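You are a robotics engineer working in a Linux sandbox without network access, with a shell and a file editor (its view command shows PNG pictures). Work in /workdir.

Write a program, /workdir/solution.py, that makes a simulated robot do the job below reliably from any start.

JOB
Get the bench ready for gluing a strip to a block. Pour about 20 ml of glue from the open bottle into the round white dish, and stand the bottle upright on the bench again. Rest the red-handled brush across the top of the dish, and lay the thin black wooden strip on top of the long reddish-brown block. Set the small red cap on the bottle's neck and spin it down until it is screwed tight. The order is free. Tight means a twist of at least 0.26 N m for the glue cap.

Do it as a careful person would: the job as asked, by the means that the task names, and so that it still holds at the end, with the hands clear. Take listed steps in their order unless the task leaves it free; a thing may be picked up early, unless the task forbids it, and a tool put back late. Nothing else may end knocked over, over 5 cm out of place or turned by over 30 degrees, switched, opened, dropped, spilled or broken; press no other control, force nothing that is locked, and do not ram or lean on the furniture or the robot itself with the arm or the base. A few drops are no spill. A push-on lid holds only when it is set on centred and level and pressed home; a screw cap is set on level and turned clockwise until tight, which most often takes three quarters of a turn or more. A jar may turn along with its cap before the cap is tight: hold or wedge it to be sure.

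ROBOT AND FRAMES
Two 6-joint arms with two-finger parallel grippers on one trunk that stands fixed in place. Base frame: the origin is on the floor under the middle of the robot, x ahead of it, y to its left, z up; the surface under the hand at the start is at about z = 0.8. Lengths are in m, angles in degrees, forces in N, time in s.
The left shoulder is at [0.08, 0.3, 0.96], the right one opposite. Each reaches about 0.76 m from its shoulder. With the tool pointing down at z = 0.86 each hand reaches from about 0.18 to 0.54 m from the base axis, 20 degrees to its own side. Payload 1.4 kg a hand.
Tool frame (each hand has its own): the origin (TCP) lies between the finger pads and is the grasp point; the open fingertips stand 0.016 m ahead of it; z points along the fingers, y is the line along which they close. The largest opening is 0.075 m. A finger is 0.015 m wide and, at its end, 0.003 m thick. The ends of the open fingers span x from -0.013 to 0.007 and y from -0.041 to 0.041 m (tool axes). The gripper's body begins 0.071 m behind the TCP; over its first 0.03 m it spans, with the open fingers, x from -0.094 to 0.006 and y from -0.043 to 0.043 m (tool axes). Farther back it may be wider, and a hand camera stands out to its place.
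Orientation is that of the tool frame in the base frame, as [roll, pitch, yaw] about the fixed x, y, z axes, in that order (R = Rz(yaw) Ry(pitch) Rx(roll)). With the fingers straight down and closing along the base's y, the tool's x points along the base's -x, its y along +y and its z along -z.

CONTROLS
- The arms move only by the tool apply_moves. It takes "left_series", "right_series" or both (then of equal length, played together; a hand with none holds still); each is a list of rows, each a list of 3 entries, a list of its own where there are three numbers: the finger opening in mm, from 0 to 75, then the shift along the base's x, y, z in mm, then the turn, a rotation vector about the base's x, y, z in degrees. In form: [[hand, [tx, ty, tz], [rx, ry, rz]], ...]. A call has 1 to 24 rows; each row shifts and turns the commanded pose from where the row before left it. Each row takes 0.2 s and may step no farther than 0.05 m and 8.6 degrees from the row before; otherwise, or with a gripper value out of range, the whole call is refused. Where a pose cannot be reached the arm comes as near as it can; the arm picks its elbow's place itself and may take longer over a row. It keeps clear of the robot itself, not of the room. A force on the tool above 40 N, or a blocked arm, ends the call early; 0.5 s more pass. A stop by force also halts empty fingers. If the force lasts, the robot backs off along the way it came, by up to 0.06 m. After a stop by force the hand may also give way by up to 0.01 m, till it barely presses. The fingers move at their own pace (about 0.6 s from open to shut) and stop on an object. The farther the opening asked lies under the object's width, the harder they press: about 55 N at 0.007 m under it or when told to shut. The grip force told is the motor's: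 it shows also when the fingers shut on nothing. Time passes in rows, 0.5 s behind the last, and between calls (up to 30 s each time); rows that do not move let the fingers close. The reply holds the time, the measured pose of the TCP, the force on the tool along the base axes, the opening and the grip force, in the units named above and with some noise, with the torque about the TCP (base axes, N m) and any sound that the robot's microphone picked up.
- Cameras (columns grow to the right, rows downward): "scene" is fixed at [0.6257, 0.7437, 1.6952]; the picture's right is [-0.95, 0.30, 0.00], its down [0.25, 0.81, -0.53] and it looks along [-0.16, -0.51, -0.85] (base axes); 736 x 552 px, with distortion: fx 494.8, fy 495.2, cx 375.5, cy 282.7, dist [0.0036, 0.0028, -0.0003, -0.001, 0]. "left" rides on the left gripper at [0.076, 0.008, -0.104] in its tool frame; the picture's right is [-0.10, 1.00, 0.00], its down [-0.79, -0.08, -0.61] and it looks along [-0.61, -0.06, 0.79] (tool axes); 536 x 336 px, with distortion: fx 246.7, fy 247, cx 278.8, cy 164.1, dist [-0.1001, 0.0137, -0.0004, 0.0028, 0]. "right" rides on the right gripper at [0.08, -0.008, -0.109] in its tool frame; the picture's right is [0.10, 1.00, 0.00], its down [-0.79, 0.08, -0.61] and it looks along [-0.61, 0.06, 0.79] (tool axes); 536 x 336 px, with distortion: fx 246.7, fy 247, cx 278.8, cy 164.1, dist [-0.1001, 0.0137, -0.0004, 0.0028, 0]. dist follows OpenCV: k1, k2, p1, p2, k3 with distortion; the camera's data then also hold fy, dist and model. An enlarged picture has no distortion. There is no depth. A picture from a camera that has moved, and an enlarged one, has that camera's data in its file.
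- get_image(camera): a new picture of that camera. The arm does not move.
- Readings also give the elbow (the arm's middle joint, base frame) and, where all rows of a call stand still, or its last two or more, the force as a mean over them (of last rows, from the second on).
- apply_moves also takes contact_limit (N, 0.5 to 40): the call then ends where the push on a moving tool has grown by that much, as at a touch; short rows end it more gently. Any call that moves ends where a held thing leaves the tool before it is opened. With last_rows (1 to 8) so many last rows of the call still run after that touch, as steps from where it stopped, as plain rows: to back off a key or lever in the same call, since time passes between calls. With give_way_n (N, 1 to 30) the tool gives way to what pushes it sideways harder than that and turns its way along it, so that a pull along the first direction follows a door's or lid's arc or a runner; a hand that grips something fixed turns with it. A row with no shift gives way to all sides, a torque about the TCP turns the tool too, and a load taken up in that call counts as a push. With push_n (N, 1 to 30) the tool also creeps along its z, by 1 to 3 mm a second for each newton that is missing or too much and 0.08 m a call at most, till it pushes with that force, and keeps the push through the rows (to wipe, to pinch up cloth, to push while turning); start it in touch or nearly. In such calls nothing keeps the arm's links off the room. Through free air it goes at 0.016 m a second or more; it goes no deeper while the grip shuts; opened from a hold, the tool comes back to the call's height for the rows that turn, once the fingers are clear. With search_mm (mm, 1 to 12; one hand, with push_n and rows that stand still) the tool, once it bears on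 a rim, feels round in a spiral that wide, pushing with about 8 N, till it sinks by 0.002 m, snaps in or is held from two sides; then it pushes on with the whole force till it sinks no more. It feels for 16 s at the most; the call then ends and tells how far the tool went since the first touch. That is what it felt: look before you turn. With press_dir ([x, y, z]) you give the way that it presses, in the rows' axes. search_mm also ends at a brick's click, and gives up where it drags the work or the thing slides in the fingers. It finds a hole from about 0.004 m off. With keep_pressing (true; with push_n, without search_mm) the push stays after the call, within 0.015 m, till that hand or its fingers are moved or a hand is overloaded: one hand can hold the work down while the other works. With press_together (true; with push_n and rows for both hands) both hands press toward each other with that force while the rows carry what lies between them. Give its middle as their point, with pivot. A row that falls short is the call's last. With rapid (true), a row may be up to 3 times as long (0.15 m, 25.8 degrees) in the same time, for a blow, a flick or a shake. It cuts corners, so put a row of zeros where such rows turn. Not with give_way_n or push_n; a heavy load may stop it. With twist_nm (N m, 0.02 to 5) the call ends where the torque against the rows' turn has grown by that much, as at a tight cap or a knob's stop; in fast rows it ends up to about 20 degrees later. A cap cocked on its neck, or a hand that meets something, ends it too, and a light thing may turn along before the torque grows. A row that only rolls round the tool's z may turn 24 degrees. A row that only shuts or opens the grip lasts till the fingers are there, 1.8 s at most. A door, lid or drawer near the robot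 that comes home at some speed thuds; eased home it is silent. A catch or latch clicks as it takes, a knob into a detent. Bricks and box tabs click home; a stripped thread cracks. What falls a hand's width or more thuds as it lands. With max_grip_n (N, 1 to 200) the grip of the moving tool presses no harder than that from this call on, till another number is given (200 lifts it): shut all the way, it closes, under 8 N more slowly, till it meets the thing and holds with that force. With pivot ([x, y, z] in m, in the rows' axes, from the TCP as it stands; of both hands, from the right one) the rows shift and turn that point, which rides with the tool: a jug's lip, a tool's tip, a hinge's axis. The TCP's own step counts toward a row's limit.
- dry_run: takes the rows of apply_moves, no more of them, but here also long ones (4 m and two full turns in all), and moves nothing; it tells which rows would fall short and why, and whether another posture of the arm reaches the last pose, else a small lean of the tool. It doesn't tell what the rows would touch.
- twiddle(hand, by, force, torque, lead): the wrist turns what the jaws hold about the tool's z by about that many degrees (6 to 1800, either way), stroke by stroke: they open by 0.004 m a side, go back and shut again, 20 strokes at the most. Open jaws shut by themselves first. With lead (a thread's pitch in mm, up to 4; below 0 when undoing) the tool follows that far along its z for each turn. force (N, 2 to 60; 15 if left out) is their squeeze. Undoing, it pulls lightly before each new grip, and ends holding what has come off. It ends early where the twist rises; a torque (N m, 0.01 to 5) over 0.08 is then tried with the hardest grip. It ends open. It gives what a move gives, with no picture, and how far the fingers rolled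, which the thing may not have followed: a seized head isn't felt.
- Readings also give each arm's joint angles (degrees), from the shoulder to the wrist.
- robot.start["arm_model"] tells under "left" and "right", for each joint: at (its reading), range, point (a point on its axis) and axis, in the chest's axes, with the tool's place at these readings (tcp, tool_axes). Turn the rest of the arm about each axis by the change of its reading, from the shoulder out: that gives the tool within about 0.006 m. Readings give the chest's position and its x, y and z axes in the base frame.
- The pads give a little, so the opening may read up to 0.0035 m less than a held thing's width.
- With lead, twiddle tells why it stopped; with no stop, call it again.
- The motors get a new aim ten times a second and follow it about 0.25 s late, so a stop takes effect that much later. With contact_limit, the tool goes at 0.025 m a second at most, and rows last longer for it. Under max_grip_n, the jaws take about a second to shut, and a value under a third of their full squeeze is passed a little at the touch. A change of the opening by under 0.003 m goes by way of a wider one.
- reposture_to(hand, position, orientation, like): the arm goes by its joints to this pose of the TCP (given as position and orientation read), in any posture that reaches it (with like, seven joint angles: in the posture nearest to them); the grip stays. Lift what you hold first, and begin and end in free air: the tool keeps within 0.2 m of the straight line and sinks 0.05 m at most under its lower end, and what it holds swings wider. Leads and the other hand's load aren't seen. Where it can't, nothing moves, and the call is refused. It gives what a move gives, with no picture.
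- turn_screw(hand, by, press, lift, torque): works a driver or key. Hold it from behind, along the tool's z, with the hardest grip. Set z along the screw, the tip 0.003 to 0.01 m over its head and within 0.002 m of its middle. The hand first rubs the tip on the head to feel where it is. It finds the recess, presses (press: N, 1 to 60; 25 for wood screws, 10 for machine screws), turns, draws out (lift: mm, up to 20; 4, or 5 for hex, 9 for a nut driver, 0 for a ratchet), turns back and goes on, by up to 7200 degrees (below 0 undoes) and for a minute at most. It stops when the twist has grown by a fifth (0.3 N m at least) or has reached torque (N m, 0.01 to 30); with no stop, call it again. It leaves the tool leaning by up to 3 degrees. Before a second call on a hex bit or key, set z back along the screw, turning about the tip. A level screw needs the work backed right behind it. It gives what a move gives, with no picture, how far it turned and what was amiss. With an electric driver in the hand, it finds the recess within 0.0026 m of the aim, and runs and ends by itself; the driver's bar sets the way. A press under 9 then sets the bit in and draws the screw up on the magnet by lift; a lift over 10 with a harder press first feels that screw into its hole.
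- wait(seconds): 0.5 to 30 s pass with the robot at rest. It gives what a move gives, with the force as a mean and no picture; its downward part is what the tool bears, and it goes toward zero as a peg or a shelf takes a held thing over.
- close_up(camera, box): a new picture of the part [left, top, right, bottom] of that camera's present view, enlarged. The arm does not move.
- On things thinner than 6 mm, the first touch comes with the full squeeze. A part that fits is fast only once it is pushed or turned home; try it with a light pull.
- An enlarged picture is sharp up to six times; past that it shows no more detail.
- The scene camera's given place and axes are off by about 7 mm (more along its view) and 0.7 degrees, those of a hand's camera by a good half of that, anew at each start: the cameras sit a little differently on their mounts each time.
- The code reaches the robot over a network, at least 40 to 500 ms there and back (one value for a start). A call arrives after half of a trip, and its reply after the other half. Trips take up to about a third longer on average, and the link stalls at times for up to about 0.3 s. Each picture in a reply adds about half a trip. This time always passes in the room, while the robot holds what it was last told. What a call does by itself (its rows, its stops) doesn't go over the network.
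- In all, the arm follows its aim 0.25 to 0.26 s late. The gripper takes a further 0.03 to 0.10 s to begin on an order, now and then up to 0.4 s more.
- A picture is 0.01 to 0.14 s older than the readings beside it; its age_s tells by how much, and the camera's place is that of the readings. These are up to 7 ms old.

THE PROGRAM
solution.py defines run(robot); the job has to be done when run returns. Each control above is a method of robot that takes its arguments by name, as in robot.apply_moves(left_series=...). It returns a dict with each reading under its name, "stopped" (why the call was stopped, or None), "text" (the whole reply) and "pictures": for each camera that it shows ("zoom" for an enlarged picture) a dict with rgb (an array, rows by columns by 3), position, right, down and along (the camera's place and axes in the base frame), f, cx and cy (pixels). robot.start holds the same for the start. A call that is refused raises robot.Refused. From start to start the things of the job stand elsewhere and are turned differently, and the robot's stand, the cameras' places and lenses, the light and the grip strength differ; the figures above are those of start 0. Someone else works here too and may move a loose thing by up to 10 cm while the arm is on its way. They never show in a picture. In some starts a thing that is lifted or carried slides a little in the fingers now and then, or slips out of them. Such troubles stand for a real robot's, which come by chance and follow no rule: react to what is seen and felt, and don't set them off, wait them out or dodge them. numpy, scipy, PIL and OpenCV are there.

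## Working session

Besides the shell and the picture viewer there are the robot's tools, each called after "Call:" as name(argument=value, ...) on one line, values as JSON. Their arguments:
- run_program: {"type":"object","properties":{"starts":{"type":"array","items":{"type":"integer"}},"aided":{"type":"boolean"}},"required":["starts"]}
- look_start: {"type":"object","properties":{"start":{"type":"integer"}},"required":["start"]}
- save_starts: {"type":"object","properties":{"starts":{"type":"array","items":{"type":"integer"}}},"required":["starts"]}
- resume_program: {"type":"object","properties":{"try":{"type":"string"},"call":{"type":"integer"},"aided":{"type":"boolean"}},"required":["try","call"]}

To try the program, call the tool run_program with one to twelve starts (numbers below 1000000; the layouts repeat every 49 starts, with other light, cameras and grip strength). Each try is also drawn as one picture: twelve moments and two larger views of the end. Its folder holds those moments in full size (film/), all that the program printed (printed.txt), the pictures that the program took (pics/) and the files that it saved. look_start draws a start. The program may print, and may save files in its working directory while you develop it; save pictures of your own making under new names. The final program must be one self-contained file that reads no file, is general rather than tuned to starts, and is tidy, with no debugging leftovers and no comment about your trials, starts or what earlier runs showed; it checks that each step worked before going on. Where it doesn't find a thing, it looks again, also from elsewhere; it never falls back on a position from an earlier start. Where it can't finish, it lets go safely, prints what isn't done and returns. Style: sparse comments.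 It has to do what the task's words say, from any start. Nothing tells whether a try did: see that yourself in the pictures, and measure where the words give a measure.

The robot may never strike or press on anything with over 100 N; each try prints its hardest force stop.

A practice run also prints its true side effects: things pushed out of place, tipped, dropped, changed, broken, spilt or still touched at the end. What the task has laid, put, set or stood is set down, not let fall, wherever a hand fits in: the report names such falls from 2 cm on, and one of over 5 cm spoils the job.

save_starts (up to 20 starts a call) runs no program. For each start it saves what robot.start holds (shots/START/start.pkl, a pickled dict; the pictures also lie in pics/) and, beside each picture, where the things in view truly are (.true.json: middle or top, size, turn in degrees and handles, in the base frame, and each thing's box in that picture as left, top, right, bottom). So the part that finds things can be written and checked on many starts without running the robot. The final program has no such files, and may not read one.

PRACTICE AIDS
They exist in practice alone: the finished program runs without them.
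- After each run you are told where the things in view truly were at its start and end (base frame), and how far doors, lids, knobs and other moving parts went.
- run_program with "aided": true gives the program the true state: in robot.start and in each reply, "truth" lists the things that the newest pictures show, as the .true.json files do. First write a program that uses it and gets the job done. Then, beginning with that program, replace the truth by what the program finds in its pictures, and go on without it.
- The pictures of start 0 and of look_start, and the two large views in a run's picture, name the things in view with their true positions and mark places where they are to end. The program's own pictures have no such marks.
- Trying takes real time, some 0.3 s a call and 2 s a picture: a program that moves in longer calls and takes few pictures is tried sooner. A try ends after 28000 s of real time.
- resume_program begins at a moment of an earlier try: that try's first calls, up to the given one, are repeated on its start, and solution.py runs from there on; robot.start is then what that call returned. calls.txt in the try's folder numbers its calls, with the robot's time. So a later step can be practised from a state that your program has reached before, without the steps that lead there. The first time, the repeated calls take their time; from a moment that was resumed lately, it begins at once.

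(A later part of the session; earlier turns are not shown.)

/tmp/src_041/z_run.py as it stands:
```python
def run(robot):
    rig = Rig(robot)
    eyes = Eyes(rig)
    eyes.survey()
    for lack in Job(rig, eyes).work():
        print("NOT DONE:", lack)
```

View /tmp/v.png

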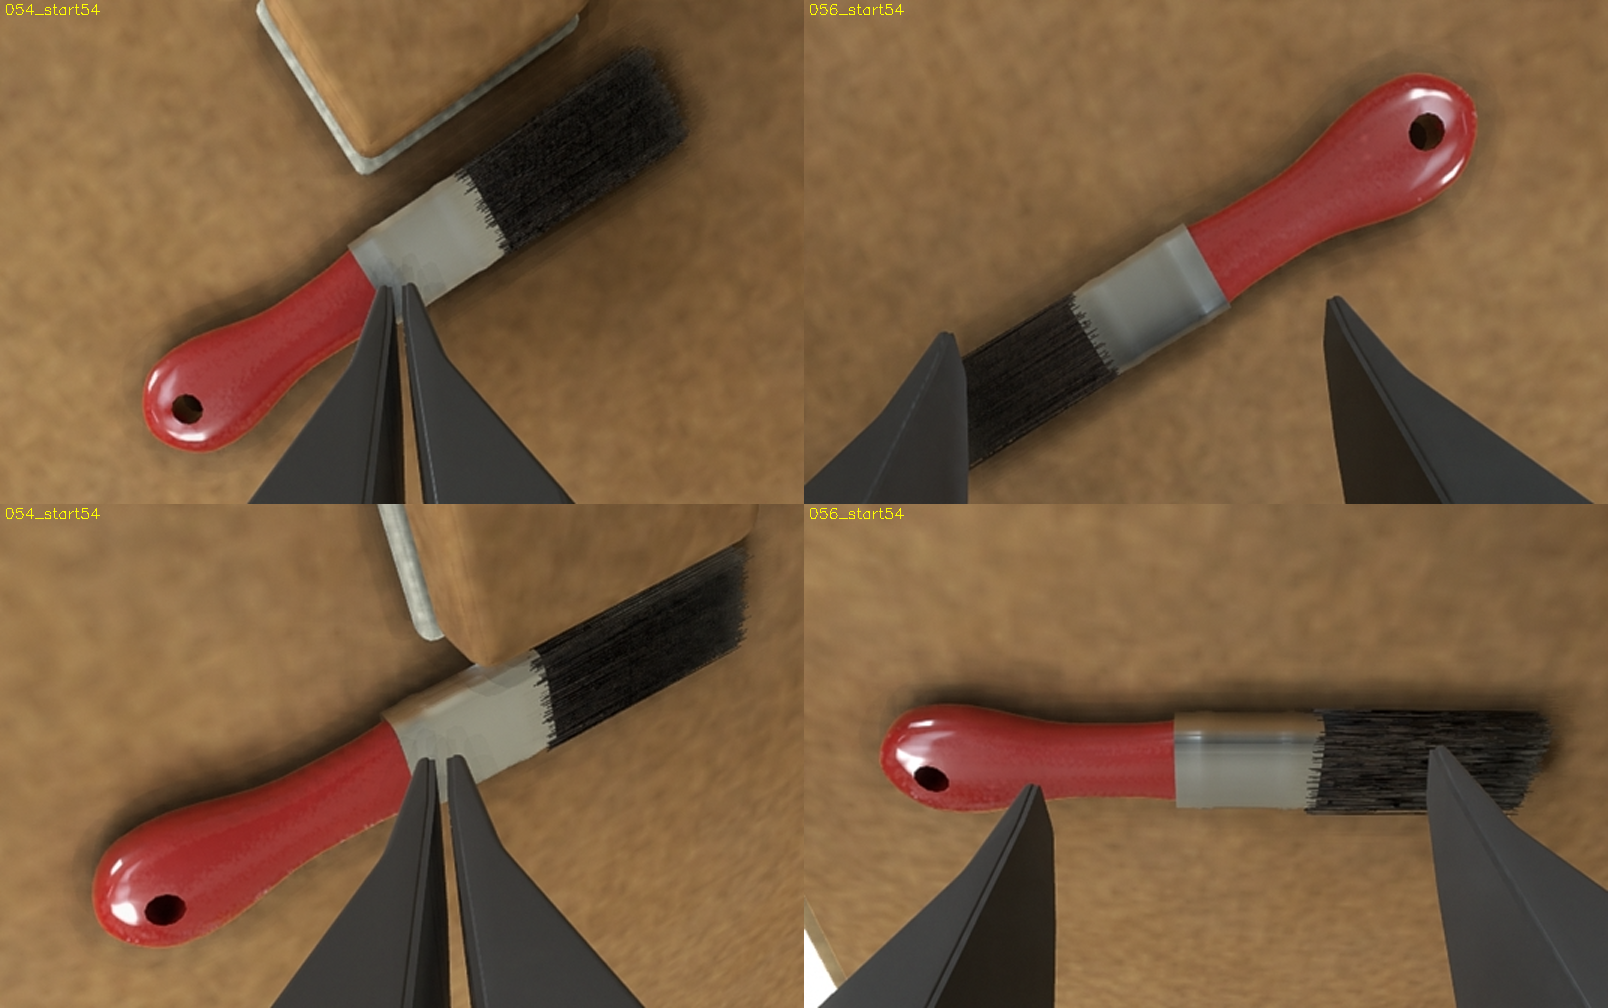

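```bash
cd /workdir; wc -l src/*; cat src/g_hands.py
```

```text
   197 src/a_geom.py
   222 src/b_view.py
    69 src/c_body.py
   263 src/d_things.py
   260 src/e_rig.py
   348 src/f_eyes.py
   329 src/g_hands.py
   335 src/h_job.py
    10 src/z_run.py
  2033 total
# ---------------------------------------------------------------- handling

# Width where it is held, opening on the way there, squeeze, and the tool's tilts.
HANDLING = {
    "bottle": (0.053, 0.075, 40, (-55, -35, -10, 15, 35, 50, 62)),
    "cap": (0.029, 0.055, 30, (0, -30, -15, 15, 30, 42, 50)),
    "brush": (0.0275, 0.05, 14, (0, -30, -15, 15, 30, 42, 50)),
    "strip": (0.02, 0.044, 30, (0, -30, -15, 15, 30, 42, 50)),
}
RELAY = 0.7


def grips(thing):
    """Poses of the tool in the thing's frame, one for each tilt."""
    tilt = np.array(HANDLING[thing.name][3]) * DEG
    R = pointing(0, tilt)
    if thing.name == "bottle":
        x, z = 0.002 * np.sign(tilt), np.interp(tilt / DEG, [-55, -35, 35, 62], [0.06, 0.062, 0.062, 0.064])
    elif thing.name == "cap":
        x, z = -0.003 * np.sin(tilt), np.where(tilt == 0, 0.023, 0.02)
    else:
        lowest = (R @ np.array([[0.007, -0.008], [0, 0], [0.016, 0.016]]))[:, 2].min(1)
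        x, z = -0.012 * np.sin(tilt), (0.001 if thing.name == "strip" else 0.002) - lowest
    tools = pose(R, np.c_[x, 0 * x, z])
    if thing.name == "brush":
        ferrule, handle = (standing(x, 0, np.array([0, np.pi]), 0)[:, None] @ tools for x in (0.006, -0.064))
        return np.concatenate([*ferrule, handle[0], handle[1, tilt < 35 * DEG]])
    return tools


def turns(thing, step=15):
    """Turns about the upright axis that leave a thing the same."""
    return pose(rz(np.arange(0, 2 * np.pi - 0.01, thing.symmetry or step * DEG)))


def drawn_back(T, distance):
    return T @ pose(p=(0, 0, -distance))


def pushed(thing, along, push):
    """The poses a long thing slides through while a finger pushes that far across it, that far from its middle."""
    gyration, poses = thing.size[0] ** 2 / 12, [np.tile(thing.T, (len(push), 1, 1))]
    for share in np.linspace(0, 1, 9)[1:]:
        x, y, _ = carry(inv(poses[-1]) @ thing.T, np.c_[along, share * push, 0 * push][:, None])[:, 0].T
        moved = y * gyration / (gyration + x ** 2) * (abs(x) < thing.size[0] / 2)
        poses.append(poses[-1] @ standing(0, moved, moved * x / gyration, 0))
    return np.array(poses)


class Hands:
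    """Taking things up and setting them down, by way of other places on the bench where the reach demands it."""

    def __init__(self, rig, eyes):
        self.rig, self.eyes, self.arms = rig, eyes, list(rig.arms.values())
        self.whim = 0.0

    def risk(self, arm, tools, thing, support=None, alone=False, opening=None):
        """A cost for each tool pose at which the thing is taken or left; infinite where that cannot be."""
        shape, tools = tools.shape[:-2], tools.reshape(-1, 4, 4)
        partner = False if alone else mirrored(self.rig.other(arm).hand, PARK)
        q, back, up = (arm.posture(T) for T in (tools, drawn_back(tools, 0.035), shifted(tools, 0.02 * UP)))
        spare = np.min([slack(q), slack(back) + 2 * DEG, slack(up) + 2 * DEG], 0)
        cost, reachable = np.full(len(q), np.inf), np.nonzero(spare > 2 * DEG)[0]
        for k in np.array_split(reachable, len(reachable) // 300 + 1) if len(reachable) else []:
            floor, room = np.min([self.rig.clearance(arm, postures[k], opening or HANDLING[thing.name][1], (None, None),
                                                     (thing, support), partner) for postures in (q, back)], 0)
            strain = ramp(spare[k], 16 * DEG, 2 * DEG) ** 2 + 1.5 * ramp(room, 0.025, 0.003) ** 2
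            cost[k] = np.where((floor > 0.003) & (room > 0.003), strain + 0.1 * (1 + tools[k, 2, 2]), np.inf)
        return (cost + self.whim * self.rig.random.random(len(cost))).reshape(shape)

    def room(self, thing, poses, support=None):
        """How far the thing would be from the other things at each pose."""
        skin = carry(poses, thing.skin[::len(thing.skin) // 60 + 1])
        return np.min([other.distance(skin.reshape(-1, 3)).reshape(len(poses), -1).min(1)
                       for other in self.rig.things.values() if other.T is not None and other not in (thing, support)], 0)

    def spots(self, thing):
        """Free places on the bench within both arms' workplace."""
        low, high, step = self.rig.low + 0.045, self.rig.high - 0.07, 0.035 if thing.round else 0.05
        poses = standing(*mesh(np.arange(max(low[0], 0.27), min(high[0], 0.62), step), np.arange(max(low[1], -0.32), 0.37, step),
                               [0] if thing.round else np.arange(0, thing.symmetry - 0.01, 30 * DEG)))
        poses = np.concatenate([poses, standing(*thing.place[:2], heading(thing.T))[None]])
        on_bench = carry(poses, thing.skin)[..., 0].min(1) > self.rig.low[0] + 0.005
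        return poses[on_bench & (self.room(thing, poses) > 0.025)]

    def plan(self, thing, finish, rolls=None):
        """The best first grip, given what it costs to finish with each arm and tilt, and the wrists' rolls for that.

        Returns the arm, the grip, and the places with their costs at which to leave the thing for
        another grip (None if this grip can finish). The arm is None if no grip reaches the thing.
        """
        def tables(poses, step):
            tools = poses[:, None, None] @ turns(thing, step)[:, None] @ grips(thing)
            costs = np.array([self.risk(arm, tools, thing) for arm in self.arms]) + 0.9 * (abs(grips(thing)[:, 0, 3]) > 0.04)
            last = costs + finish[:, None, None]
            for k, roll in enumerate(rolls or []):
                last[k] += 2 * ramp(abs(self.arms[k].posture(tools)[..., 5] - roll), 70 * DEG, 130 * DEG)
            return costs, last

        def choice(costs):
            a, _, k, t = np.unravel_index(np.argmin(costs), costs.shape)
            return self.arms[a], turns(thing, 5)[k] @ grips(thing)[t]

        here, direct = tables(thing.T[None], 5)
        if direct.min() < RELAY + 0.1 + finish.min():
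            return *choice(direct), None
        spots = self.spots(thing)
        spots = spots[np.linalg.norm(spots[:, :3, 3] - thing.place, axis=1) > (0.03 if thing.round else 0)]
        way = 0.3 * np.linalg.norm(spots[:, :3, 3] - thing.place, axis=1)
        costs, last = tables(spots, 15)
        costs, lying = costs.min(2) + way[:, None], last.min((0, 2, 3))
        onward = (costs + lying[:, None]).min(1) + RELAY
        lying = np.minimum(lying, (costs + onward[:, None]).min((0, 2)))
        onward = (costs + lying[:, None]).min(1) + RELAY
        indirect = here + onward[:, None, None]
        if min(direct.min(), indirect.min()) == np.inf:
            if onward.min() < np.inf and not thing.round:
                return None, None, None
            raise Trouble(f"no way to take the {thing.name} where it is needed")
        if direct.min() <= indirect.min():
            return *choice(direct), None
        return *choice(indirect), (spots, lying + way)

    def fetch(self, thing, finish, rolls=None):
        """Take the thing up in a grip that can finish, after shifting it if need be; returns the arm."""
        for _ in range(8):
            self.eyes.hunt(thing)
            arm, grip, relay = self.plan(thing, finish, rolls)
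            if arm is None:
                self.rake(thing)
                continue
            self.rig.park(self.rig.other(arm))
            if self.grasp(arm, thing, grip):
                self.lift(arm)
                if relay is None:
                    return arm
                self.put(arm, lambda: relay)
        raise Trouble(f"the {thing.name} could not be brought within reach")

    def rake(self, thing):
        """Slide a flat thing that no grip reaches to a better place with the shut fingers."""
        rig, planned, options = self.rig, thing.T, []
        along, push = mesh(np.array([-0.32, -0.18, 0, 0.18, 0.32]) * thing.size[0], [-0.08, -0.05, -0.03, 0.03, 0.05, 0.08])
        passed = pushed(thing, along, push)
        room = self.room(thing, passed.reshape(-1, 4, 4)).reshape(len(passed), -1)
        free = (room > np.minimum(room[0] - 0.002, 0.006)).all(0)
        free &= (passed[-1, :, :2, 3] > rig.low + 0.04).all(1)
        tools = passed[-1, :, None, None] @ turns(thing)[:, None] @ grips(thing)
        after = np.min([self.risk(arm, tools, thing).min((1, 2)) for arm in self.arms], 0)
        azimuth, tilt, roll = mesh(np.arange(0, 360, 15) * DEG, np.array([0, 25, 40, 48, 55]) * DEG, np.arange(-80, 81, 40) * DEG)
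        R = pointing(azimuth, tilt) @ rz(roll)
        tips = R @ box([-7, 7], [-4, 4], [16]).T
        shut = pose(R, 0.002 * UP - tips[np.arange(len(R)), :, np.argmin(tips[:, 2], 1)])
        way = np.sign(push)[:, None, None] * thing.T[:3, 1]
        touches = shifted(shut, (thing.place + along[:, None] * thing.T[:3, 0])[:, None] - way * thing.size[1] / 2)
        starts = shifted(touches, -way * (0.004 + thing.size[2] * np.maximum(1, 1.45 * np.tan(tilt)))[:, None])
        ends = shifted(touches, way * abs(push)[:, None, None])
        for arm in self.arms:
            distance, now = (np.linalg.norm(T[..., :3, 3] - arm_base(arm.hand), axis=-1) for T in (passed[-1], thing.T))
            costs = self.risk(arm, starts, None, opening=0.002) + self.risk(arm, ends, thing, opening=0.002) + 0.2 * abs(roll)
            costs += np.where(free & (distance < max(now, 0.58)), np.minimum(after, 30 * distance) + 3 * abs(push), np.inf)[:, None]
            k = np.unravel_index(np.argmin(costs), costs.shape)
            options.append((costs[k], arm, starts[k], ends[k], passed[-1, k[0]]))
        cost, arm, start, end, result = min(options, key=lambda option: option[0])
        if cost == np.inf:
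            raise Trouble(f"the {thing.name} is out of reach")
        rig.park(rig.other(arm))
        rig.fingers(arm, 0.002)
        rig.travel(arm, self.clear_of(arm, start, UP, 0.04), rest=2)
        if self.eyes.review([self.eyes.look(arm)], thing) and gap(planned, thing.T)[0] < 0.01:
            rig.slide(arm, start, 0.25, rest=1)
            rig.settle(arm, start, tries=2)
            rig.slide(arm, end, 0.2, touching=True)
            thing.T, thing.lost = result, True
            rig.slide(arm, self.clear_of(arm, arm.T, UP, 0.07), 0.4, rest=2)
            self.eyes.seek(thing, [self.eyes.look(arm), self.eyes.around(thing)], 0.12)

    def clear_of(self, arm, T, way, distance):
        """A reachable pose about that far from T and roughly that way, with the same axes."""
        inward = unit((arm_base(arm.hand) - T[:3, 3]) * [1, 1, 0])
        ways = unit(np.array([way, way + 0.4 * inward, way + UP, way + inward, way - 0.4 * inward, way + 2 * inward]))
        poses = shifted(T, (np.array([1, 0.75, 0.5, 0.3])[:, None, None] * distance * ways).reshape(-1, 3))
        q = arm.posture(poses)
        room = self.rig.clearance(arm, q)[1]
        good = (slack(q) > 2 * DEG) & (room > min(0.012, room.max() - 0.001))
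        return poses[np.argmax(good)]

    def grasp(self, arm, thing, grip):
        """Close the fingers on the thing; False if it turns out to be elsewhere."""
        rig, eyes, planned = self.rig, self.eyes, thing.T
        width, opening, squeeze, _ = HANDLING[thing.name]
        rig.fingers(arm, opening)
        T = thing.T @ grip
        rig.travel(arm, self.clear_of(arm, T, unit(UP - T[:3, 2]), 0.1), rest=2)
        for back in (0.06 if thing.name == "bottle" else 0.035, 0.02, 0):
            if not eyes.review([eyes.look(arm)], thing):
                thing.lost = True
            moved, turned = gap(planned, thing.T)
            if thing.lost or moved > 0.012 or turned > 8 * DEG:
                rig.slide(arm, self.clear_of(arm, arm.T, -arm.T[:3, 2], 0.04))
                return False
            T = drawn_back(thing.T @ grip, back)
            if back > 0.03:
                rig.travel(arm, self.clear_of(arm, thing.T @ grip, -T[:3, 2], back), 0.6, rest=2)
            else:
                rig.slide(arm, T, 0.35, rest=2 if back else 1)
        rig.settle(arm, T, 0.0012, 3)
        rig.fingers(arm, 0, max_grip_n=squeeze)
        if not width - 0.006 < arm.width < width + 0.003:
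            thing.lost = True
            self.release(arm, opening)
            raise Trouble(f"the fingers did not close on the {thing.name}")
        view = eyes.look(arm)
        thing.T = shifted(thing.T, arm.T[:3, 1] * [1, 1, 0] * -carry(inv(arm.T) @ thing.T, grip[:3, 3])[0, 1])
        eyes.review([view], thing)
        arm.held, arm.hold, thing.support = thing, inv(arm.T) @ thing.T, None
        arm.first_hold = arm.hold
        arm.hold_bias = inv(arm.hold) @ eyes.in_hand(arm, view, arm.hold)[0]
        return True

    def examine(self, arm, focus=None):
        """Check the grip and the things around; True if the focus is in sight."""
        view = self.eyes.look(arm)
        if arm.width < HANDLING[arm.held.name][0] - 0.007:
            raise Trouble(f"the {arm.held.name} has slipped out")
        seen, edged = self.eyes.in_hand(arm, view, arm.hold @ arm.hold_bias)
        if edged > 0.45:
            arm.hold = seen @ inv(arm.hold_bias)
            arm.follow()
        return self.eyes.review([view], focus)

    def check_grip(self, arm):
        self.examine(arm)
        if gap(arm.hold, arm.first_hold)[0] > 0.012:
            raise Trouble(f"the {arm.held.name} has slid in the fingers")

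    def lift(self, arm):
        T = self.clear_of(arm, arm.T, UP, 0.03)
        self.rig.slide(arm, T, 0.25, rest=1)
        self.rig.settle(arm, T, 0.005, 2)
        self.check_grip(arm)

    def landing(self, arm, poses, costs, support):
        """The best of some poses for the held thing; on the bench it may lean a little if it must."""
        thing = arm.held
        poses, costs = poses[np.argsort(costs)[:400]], np.sort(costs)[:400]
        costs = costs + np.where(self.room(thing, poses, support) > 0.008, 0, np.inf)
        for give in (0,) if support else (0, 4, -4, 8, -8):
            tools = poses[:, None] @ turns(thing, 10) @ inv(arm.hold) @ pose(ry(give * DEG))
            swing = abs(arm.posture(tools) - arm.q).max(-1)
            total = costs[:, None] + self.risk(arm, tools, thing, support) + 0.1 * swing
            total += 2 * ramp(swing, 100 * DEG, 140 * DEG) * (thing.name == "bottle")
            if total.min() < np.inf:
                return tools[np.unravel_index(np.argmin(total), total.shape)] @ arm.hold
        raise Trouble(f"no place within reach for the {thing.name}")

    def bring(self, arm, goals, support=None):
        """Carry the held thing to just above the best of goals(), which gives poses and their costs; returns that."""
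        rig, thing = self.rig, arm.held
        for _ in range(4):
            goal = self.landing(arm, *goals(), support)
            before = support and support.T
            rig.travel(arm, self.clear_of(arm, goal @ inv(arm.hold), UP, 0.025), 0.45 if thing.name == "bottle" else 0.7, rest=2)
            if not self.examine(arm, support) and support:
                self.eyes.review([self.eyes.around(support)], support)
            if support and support.lost:
                raise Trouble(f"the {support.name} is gone")
            if support:
                if gap(before, support.T)[0] > 0.015 or gap(before, support.T)[1] > 10 * DEG:
                    continue
                goal = support.T @ inv(before) @ goal
            if self.room(thing, goal[None], support)[0] > 0.004 and slack(arm.posture(goal @ inv(arm.hold))) > 0:
                return goal
        raise Trouble(f"the {thing.name} could not be set down")

    def put(self, arm, goals, support=None):
        """Set the held thing down and let go."""
        self.lower(arm, self.bring(arm, goals, support) @ inv(arm.hold))
        arm.held.support = support
        self.release(arm)

    def lower(self, arm, T):
        """Come down to a pose, and on until the load rests."""
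        above = shifted(T, 0.006 * UP)
        self.rig.slide(arm, above, 0.25, rest=1)
        self.rig.settle(arm, above, 0.002, 2)
        for depth in (0.003, 0.006, 0.01, 0.014):
            height = arm.T[2, 3]
            self.rig.slide(arm, shifted(T, -depth * UP), 0.12, rest=1, touching=True)
            if arm.T[2, 3] > T[2, 3] - depth + 0.0025 or height - arm.T[2, 3] < 0.0008:
                break

    def release(self, arm, opening=None):
        """Open the fingers and draw back."""
        thing, T = arm.held, arm.T
        if thing:
            opening = HANDLING[thing.name][1]
            self.rig.slide(arm, shifted(T, (0.001 if thing.support else -0.002) * UP), 0.3, touching=True)
            thing.T = standing(*thing.place[:2], heading(thing.T), thing.level)
        arm.held = None
        self.rig.fingers(arm, opening)
        self.rig.slide(arm, self.clear_of(arm, T, -T[:3, 2], 0.06 if opening > 0.07 else 0.045), 0.35, rest=2)
        self.eyes.review([self.eyes.look(arm)], thing)

    def lay(self, thing, support, goals):
        """Move a thing onto a support, to one of goals()."""
        if support:
            self.eyes.hunt(support)
        poses, costs = goals()
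        costs = costs + np.where(self.room(thing, poses, support) > 0.008, 0, np.inf)
        tools = poses[:, None, None] @ turns(thing)[:, None] @ grips(thing)
        finish = np.array([(self.risk(arm, tools, thing, support).min(1) + costs[:, None]).min(0) for arm in self.arms])
        self.put(self.fetch(thing, finish), goals, support)

    def let_go(self, arm):
        """Set down whatever the hand still holds, and take it out of the way."""
        thing = arm.held
        if thing and arm.width < HANDLING[thing.name][0] - 0.007:
            arm.held, thing.lost = None, True
            thing.T = standing(*thing.place[:2], heading(thing.T))
            self.eyes.seek(thing, [self.eyes.look(arm), self.eyes.around(thing)], 0.16)
        if arm.held and thing.place[2] > BENCH + 0.004:
            spots = self.spots(thing)
            self.put(arm, lambda: (spots, 3 * np.linalg.norm(spots[:, :3, 3] - thing.place, axis=1)))
        elif arm.held:
            self.release(arm)
        elif arm.opening == 0:
            self.release(arm, 0.05 if arm.width > 0.004 else 0.002)
        self.rig.park(arm)
```

```bash
cd /workdir; cat src/h_job.py src/z_run.py
```

```text
# ---------------------------------------------------------------- the job

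TILTS = np.array([50, 65, 78, 88, 100]) * DEG
WANTED, ENOUGH, AFTERFLOW = 20, 17, 2.2
STROKE = 60 * DEG
TIGHT = 0.42
TRIES = 6
WRENCH = pose(pointing(0, 65 * DEG), [0, 0, 0.014])


class Job:
    def __init__(self, rig, eyes):
        self.rig, self.eyes, self.hands = rig, eyes, Hands(rig, eyes)
        self.bottle, self.dish, self.block, self.brush, self.cap, self.strip, _ = rig.things.values()
        self.poured, self.tight = 0.0, False

    def strip_goals(self):
        along, angle, pitch = mesh([0, -0.02, 0.02, -0.04, 0.04], np.arange(-90, 90, 9) * DEG, np.array([0, -10, 10]) * DEG)
        poses = self.block.T @ standing(along, 0, angle, self.block.size[2] + 0.044 * abs(pitch)) @ pose(ry(pitch))
        return poses, 6 * abs(along) + 1.5 * abs(angle) + 1.5 * (abs(angle) > 20 * DEG) + 8 * abs(pitch)

    def brush_goals(self):
        angle, along, pitch = mesh(np.arange(0, 360, 8) * DEG, [0, -0.008, 0.008], np.array([0, -11, 11]) * DEG)
        poses = self.dish.T @ standing(0 * angle, 0, angle, 0.033 + 0.035 * abs(pitch)) @ pose(ry(pitch))
        poses = poses @ standing(along, 0, 0, 0)
        return poses, ramp(self.hands.room(self.brush, poses, self.dish), 0.03, 0.008) + 40 * abs(along) + 8 * abs(pitch)

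    def lay_strip(self):
        self.hands.lay(self.strip, self.block, self.strip_goals)

    def rest_brush(self):
        self.hands.lay(self.brush, self.dish, self.brush_goals)

    def tipped(self, azimuth, roll, tilt):
        """The bottle tilted toward an azimuth, with its lip over the middle of the dish."""
        R = rz(azimuth) @ ry(tilt)
        lip = self.dish.place + np.multiply.outer(0.074 + 0.06 * np.maximum(85 * DEG - tilt, 0), UP)
        return pose(R @ rz(roll), lip - R @ [0.011, 0, 0.114])

    def pourings(self, arm, hold):
        """The ways an arm can tip the bottle: azimuths and rolls, postures and costs, the best first."""
        ways = np.stack(mesh(np.arange(0, 360, 8) * DEG, np.arange(0, 360, 8) * DEG), 1)
        q = arm.posture(self.tipped(ways[:, :1], ways[:, 1:], TILTS) @ inv(hold))
        smooth = (slack(q).min(1) > 3 * DEG) & (abs(np.diff(q, axis=1)).max((1, 2)) < 35 * DEG)
        ways, q = ways[smooth], q[smooth]
        if not len(q):
            return ways, q, np.zeros(0)
        floor, room = (a.reshape(len(q), -1).min(1) for a in self.rig.clearance(
            arm, q.reshape(-1, 6), 0.053, (self.bottle, hold), partner=mirrored(self.rig.other(arm).hand, PARK)))
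        cost = ramp(slack(q).min(1), 16 * DEG, 2 * DEG) ** 2 + ramp(room, 0.02, 0.004) ** 2 + ramp(floor, 0.025, 0.007) ** 2
        if arm.held:
            cost += 2 * ramp(abs(q[:, 0, 5] - arm.q[5]), 80 * DEG, 130 * DEG)
        order = [k for k in np.argsort(cost) if floor[k] > 0.008 and room[k] > 0.005]
        return ways[order], q[order], cost[order]

    def in_sight(self, arm, hold, postures, lenses):
        """For each lens, the share of the dish's far wall that the pouring arm never covers."""
        centres, radii = arm.spheres(postures, 0.053)
        centres = np.concatenate([centres, carry(arm.tool(postures) @ hold, box([0], [0], [20, 45, 70, 100]))], 1).reshape(-1, 3)
        radii = np.tile(np.r_[radii, 0.027, 0.027, 0.027, 0.014], len(postures)) + 0.008
        away = self.dish.place - lenses
        angle = np.arctan2(away[:, 1], away[:, 0])[:, None] + np.linspace(-1.2, 1.2, 5)
        wall = self.dish.place + np.stack([0.03 * np.cos(angle), 0.03 * np.sin(angle), 0.02 + 0 * angle], -1)
        rays, offsets = unit(lenses[:, None] - wall), centres - wall[:, :, None]
        along = np.maximum(np.einsum("lwi,lwci->lwc", rays, offsets), 0)
        return ((offsets ** 2).sum(-1) - along ** 2 > radii ** 2).all(-1).mean(1)

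    def plan_pour(self, arm, hold):
        """The cost, the way to tip the bottle, the wrist's roll, and the posture in which the other hand watches."""
        watcher, best = self.rig.other(arm), (np.inf, None, 0, None)
        stands, strain = self.eyes.vantages(watcher, self.dish.place + 0.02 * UP, (0.24, 0.3, 0.38), (42, 52, 62))
        stands, strain = stands[np.argsort(strain)[:240]], np.sort(strain)[:240]
        lenses = (watcher.tool(stands) @ watcher.mount)[:, :3, 3]
        strain += 2 * np.linalg.norm(lenses - self.dish.place, axis=1) + 2 * abs(unit(lenses - self.dish.place)[:, 2] - 0.77)
        for way, q, cost in list(zip(*self.pourings(arm, hold)))[:50]:
            if cost + strain.min(initial=np.inf) < best[0] - 0.1:
                room = np.min([self.rig.clearance(watcher, stands, partner=posture)[1] for posture in q[::2]], 0)
                costs = cost + strain + np.where(room > 0.02, ramp(room, 0.05, 0.02), np.inf)
                costs += 4 * (1 - self.in_sight(arm, hold, q[2:], lenses))
                best = min(best, (costs.min(), way, q[0, 5], stands[np.argmin(costs)]), key=lambda option: option[0])
        return best

    def aim_bottle(self):
        """Bring the tilted bottle over the dish and the other hand's camera to bear on it; returns the arm and the way."""
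        rig, eyes, hands, dish = self.rig, self.eyes, self.hands, self.dish
        eyes.hunt(dish)
        finish = np.full((2, len(grips(self.bottle))), np.inf)
        finish[:, 0], _, rolls, _ = zip(*(self.plan_pour(arm, inv(grips(self.bottle)[0])) for arm in hands.arms))
        arm = hands.fetch(self.bottle, finish, rolls)
        watcher = rig.other(arm)
        for _ in range(3):
            hands.check_grip(arm)
            planned = dish.T
            cost, way, _, stand = self.plan_pour(arm, arm.hold)
            if cost == np.inf:
                raise Trouble("no way to pour with the dish in sight")
            rig.travel(arm, self.tipped(*way, TILTS[0]) @ inv(arm.hold), 0.45, rest=2)
            hands.check_grip(arm)
            rig.travel(watcher, stand, rest=2)
            if eyes.review([eyes.look(watcher)], dish) and gap(planned, dish.T)[0] < 0.012:
                return arm, way
            rig.park(watcher)
            if dish.lost:
                break
        raise Trouble("the dish is not under the bottle")

    def tip(self, arm, way, tilt, speed=0.4):
        path = arm.posture(self.tipped(*way, np.linspace(lean(self.bottle.T), tilt, 12)) @ inv(arm.hold))
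        self.rig.play({arm: path}, speed, rest=1)

    def pour(self):
        """Tip the bottle by small steps while the glue is seen to rise, then stand it where it can be capped."""
        rig, eyes, hands = self.rig, self.eyes, self.hands
        arm, way = self.aim_bottle()
        watcher = rig.other(arm)
        view = eyes.look(watcher)

        def measure():
            self.poured = eyes.glue_in(self.dish, eyes.zoom(watcher, view, carry(self.dish.T, lathe((40, 0), (40, 35)))))
            return self.poured

        try:
            tilt = 76 * DEG
            for _ in range(4):
                if measure() > ENOUGH:
                    break
                self.tip(arm, way, 66 * DEG)
                hands.check_grip(arm)
                gain = 0
                while self.poured + 0.4 * gain < WANTED - AFTERFLOW and tilt < 115 * DEG:
                    step = np.clip((WANTED - 2 - self.poured - gain) / 9, 0.3 * (gain < 1), 2.2 if self.poured < 0.2 else 1.2)
                    tilt, before = tilt + step * DEG, self.poured
                    self.tip(arm, way, tilt)
                    gain = max(measure() - before, 0)
                self.tip(arm, way, 68 * DEG, 0.8)
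                rig.call("wait", seconds=1.5)
                tilt -= 0.5 * DEG
        finally:
            self.tip(arm, way, TILTS[0], 0.7)
        rig.park(watcher)
        stations = self.stations()
        hands.put(arm, lambda: stations)

    def setting_costs(self, bottles):
        """For each bottle, arm and grip, what it costs to set the cap on its neck."""
        tools = bottles[:, None, None] @ turns(self.bottle)[:, None] @ shifted(grips(self.cap), 0.11 * UP)
        costs = np.stack([self.hands.risk(arm, tools, self.cap, self.bottle).min(1) for arm in self.hands.arms], 1)
        tilts = np.array(HANDLING["cap"][3])
        return costs + np.where(tilts < 0, np.inf, (abs(tilts - 20) / 35) ** 2)

    def tightening_costs(self, bottles):
        """For each bottle, holding arm and side to hold it from, what it costs to screw the cap down."""
        bottles, costs = bottles[:, None] @ turns(self.bottle, 10), []
        for holder in self.hands.arms:
            holding = self.hands.risk(holder, bottles @ grips(self.bottle)[0], self.bottle, self.cap, alone=True)
            turning = self.hands.risk(self.rig.other(holder), bottles @ shifted(WRENCH, self.bottle.seat * UP),
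                                      self.cap, self.bottle, alone=True)
            costs.append(holding + np.max([np.roll(turning, k, 1) for k in range(-3, 4)], 0))
        return np.stack(costs, 1)

    def stations(self):
        """Places to stand the bottle for capping, with their costs."""
        spots = self.hands.spots(self.bottle)
        costs = self.tightening_costs(spots).min((1, 2))
        spots, costs = spots[costs < np.inf], costs[costs < np.inf]
        if not len(spots):
            raise Trouble("no place where both hands reach the bottle")
        costs += 0.5 * ramp(self.hands.room(self.bottle, spots), 0.06, 0.02) + 0.5 * ramp(self.dish.distance(spots[:, :3, 3]), 0.11, 0.05)
        return spots, costs + self.setting_costs(spots).min((1, 2)) + np.linalg.norm(spots[:, :3, 3] - self.bottle.place, axis=1)

    def station_bottle(self):
        """See that the bottle stands where it can be capped."""
        for _ in range(3):
            self.eyes.hunt(self.bottle)
            here = self.tightening_costs(self.bottle.T[None]).min()
            if self.cap.support is None:
                here += self.setting_costs(self.bottle.T[None]).min()
            if here < 1.2:
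                return
            stations = self.stations()
            if here < stations[1].min() + 0.3:
                return
            if self.cap.support:
                self.cap.T = None
            self.hands.lay(self.bottle, None, lambda: stations)
            if self.cap.support:
                self.cap.T = shifted(self.bottle.T, self.bottle.seat * UP)
        raise Trouble("the bottle does not stay where both hands reach it")

    def set_cap(self):
        rig, hands, bottle, cap = self.rig, self.hands, self.bottle, self.cap
        self.station_bottle()
        arm = hands.fetch(cap, self.setting_costs(bottle.T[None])[0])
        R = hands.bring(arm, lambda: (shifted(bottle.T, bottle.size * UP)[None], np.zeros(1)), bottle)[:3, :3]

        def at(height):
            return pose(R, bottle.place + bottle.size * UP + aside + height * UP) @ inv(arm.hold)

        for k in range(18):
            radius, angle = 0.0007 * (k % 6) ** 0.5, 2.4 * (k - 1)
            aside = rz(heading(arm.T)) @ [0.0004 + radius * np.cos(angle), 0.7 * radius * np.sin(angle), 0]
            rig.slide(arm, at(0.01), 0.2, rest=2)
            before = bottle.place
            hands.examine(arm, bottle)
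            if bottle.lost or np.linalg.norm(bottle.place - before) > 0.01:
                raise Trouble("the bottle is not under the cap")
            rig.slide(arm, at(0.005), 0.12, rest=1)
            rig.settle(arm, at(0.0015), 0.0006, 6)
            for height in np.arange(-0.002, -0.025, -0.0035):
                rig.slide(arm, at(height), 0.12, rest=1, touching=True)
                if arm.T[2, 3] > at(height + 0.004)[2, 3]:
                    break
            if arm.T[2, 3] < at(-0.012)[2, 3]:
                cap.support = bottle
                return hands.release(arm)
        raise Trouble("the cap does not go onto the neck")

    def hold_and_grip(self):
        rig, hands, bottle, cap = self.rig, self.hands, self.bottle, self.cap
        self.station_bottle()
        costs = self.tightening_costs(bottle.T[None])[0]
        k, turned = np.unravel_index(np.argmin(costs), costs.shape)
        holder, side = hands.arms[k], turns(bottle, 10)[turned]
        turner = rig.other(holder)
        rig.park(turner)
        if not hands.grasp(holder, bottle, side @ grips(bottle)[0]):
            raise Trouble("the bottle has moved")
        cap.T = shifted(bottle.T, bottle.seat * UP) @ side
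        start = cap.T @ pose(rz(STROKE / 2)) @ WRENCH
        rig.fingers(turner, 0.05)
        rig.travel(turner, drawn_back(start, 0.055), rest=2)
        for back in (0.03, 0):
            if not self.eyes.steer_by(turner, cap, 0.018):
                cap.lost = True
                raise Trouble("the cap is not on the bottle")
            rig.slide(turner, drawn_back(start, back), 0.3, rest=2)
        return holder, turner

    def tighten(self):
        """Hold the bottle with one hand and turn the cap with the other, stroke by stroke."""
        rig, cap = self.rig, self.cap
        holder, turner = self.hold_and_grip()

        def swing(start, end, press):
            return turner.posture(shifted(cap.T, -press * UP) @ pose(rz(np.linspace(start, end, 16))) @ WRENCH)

        idle, twist = None, 0
        for _ in range(12):
            rig.settle(turner, cap.T @ pose(rz(STROKE / 2)) @ WRENCH, 0.001, 2)
            rig.fingers(turner, 0, max_grip_n=40)
            if abs(turner.width - cap.size[0]) > 0.005:
                raise Trouble("the fingers did not close on the cap")
            angle = STROKE / 2
            while angle > -STROKE / 2 and twist < TIGHT:
                start, angle = angle, angle - (4 if twist > 0.1 else 15.1) * DEG
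                rig.play({turner: swing(start, angle, 0.003)}, 0.4, rest=2, touching=True)
                felt = (turner.moment[2] - holder.moment[2]) / 2
                idle = np.clip(felt, -0.1, 0.15) if idle is None else idle
                twist = felt - idle
            rig.fingers(turner, 0.05)
            self.tight = twist >= TIGHT
            if self.tight:
                break
            rig.play({turner: swing(angle, STROKE / 2, 0)}, 0.8, rest=2)
            self.eyes.steer_by(turner, cap, 0.008)
        rig.slide(turner, self.hands.clear_of(turner, turner.T, -turner.T[:3, 2], 0.06), 0.4)
        self.hands.release(holder)
        if not self.tight:
            raise Trouble("the cap turns without getting tight")

    def rests_on(self, thing, support, *within):
        """Whether a thing was last seen on its support, their middles that near along the longer one's axes."""
        if not (thing.known and support.known and thing.support is support):
            return False
        longer, shorter = sorted((thing, support), key=lambda one: -one.size[0])
        return (abs(carry(inv(longer.T), shorter.place)[0, :2]) < within).all()

    def undone(self):
        """The steps still to do, in their order."""
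        capped = self.cap.support is self.bottle
        self.tight &= capped or not self.cap.known
        steps = [("the strip is not on the block", self.lay_strip, self.rests_on(self.strip, self.block, 0.06, 0.015)),
                 ("the glue is not poured", self.pour, self.poured > ENOUGH - 0.5),
                 ("the cap is not on the bottle", self.set_cap, capped or self.tight),
                 ("the cap is not tight", self.tighten, self.tight),
                 ("the brush is not across the dish", self.rest_brush, self.rests_on(self.brush, self.dish, 0.022, 0.016))]
        return [(lack, step) for lack, step, done in steps if not done]

    def clear_hands(self):
        """Let go of everything and park, the hands that carry nothing first; False if one stays full."""
        for arm in sorted(self.hands.arms, key=lambda arm: bool(arm.held)):
            for _ in range(3):
                try:
                    self.hands.let_go(arm)
                    break
                except (Trouble, self.rig.robot.Refused) as trouble:
                    print(f"while clearing the {arm.hand} hand: {trouble}")
        return not any(arm.held for arm in self.hands.arms)

    def find_all(self):
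        """Look again for the job's things that have gone missing."""
        for thing in (self.bottle, self.dish, self.block, self.brush, self.cap, self.strip):
            if thing.T is not None:
                try:
                    self.eyes.hunt(thing)
                except (Trouble, self.rig.robot.Refused) as trouble:
                    print(trouble)
                    thing.T = thing.support = None

    def work(self):
        """Do the steps until a last look finds nothing left that can be done; returns what is lacking."""
        tries, looked = {}, False
        while True:
            self.find_all()
            steps = [step for _, step in self.undone()]
            if self.set_cap in steps:
                steps = [step for step in steps if step != self.tighten]
            if self.cap.support or self.brush.support:
                steps = [step for step in steps if step != self.pour]
            steps = [step for step in steps if tries.get(step, 0) < TRIES]
            if not steps and looked:
                return [lack for lack, _ in self.undone()]
            looked = not steps
            if looked:
                self.clear_hands()
                self.eyes.review(self.eyes.tiles())
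                continue
            self.hands.whim = 0.4 * tries.get(steps[0], 0)
            tries[steps[0]] = tries.get(steps[0], 0) + 1
            try:
                steps[0]()
            except (Trouble, self.rig.robot.Refused) as trouble:
                print(f"{steps[0].__name__}: {trouble}")
                if not self.clear_hands():
                    return [lack for lack, _ in self.undone()] + ["a hand is not empty"]
def run(robot):
    rig = Rig(robot)
    eyes = Eyes(rig)
    try:
        eyes.survey()
    except (Trouble, robot.Refused) as trouble:
        print(f"NOT DONE: the whole job; while looking over the bench, {trouble}")
        return
    for lack in Job(rig, eyes).work():
        print("NOT DONE:", lack)
```

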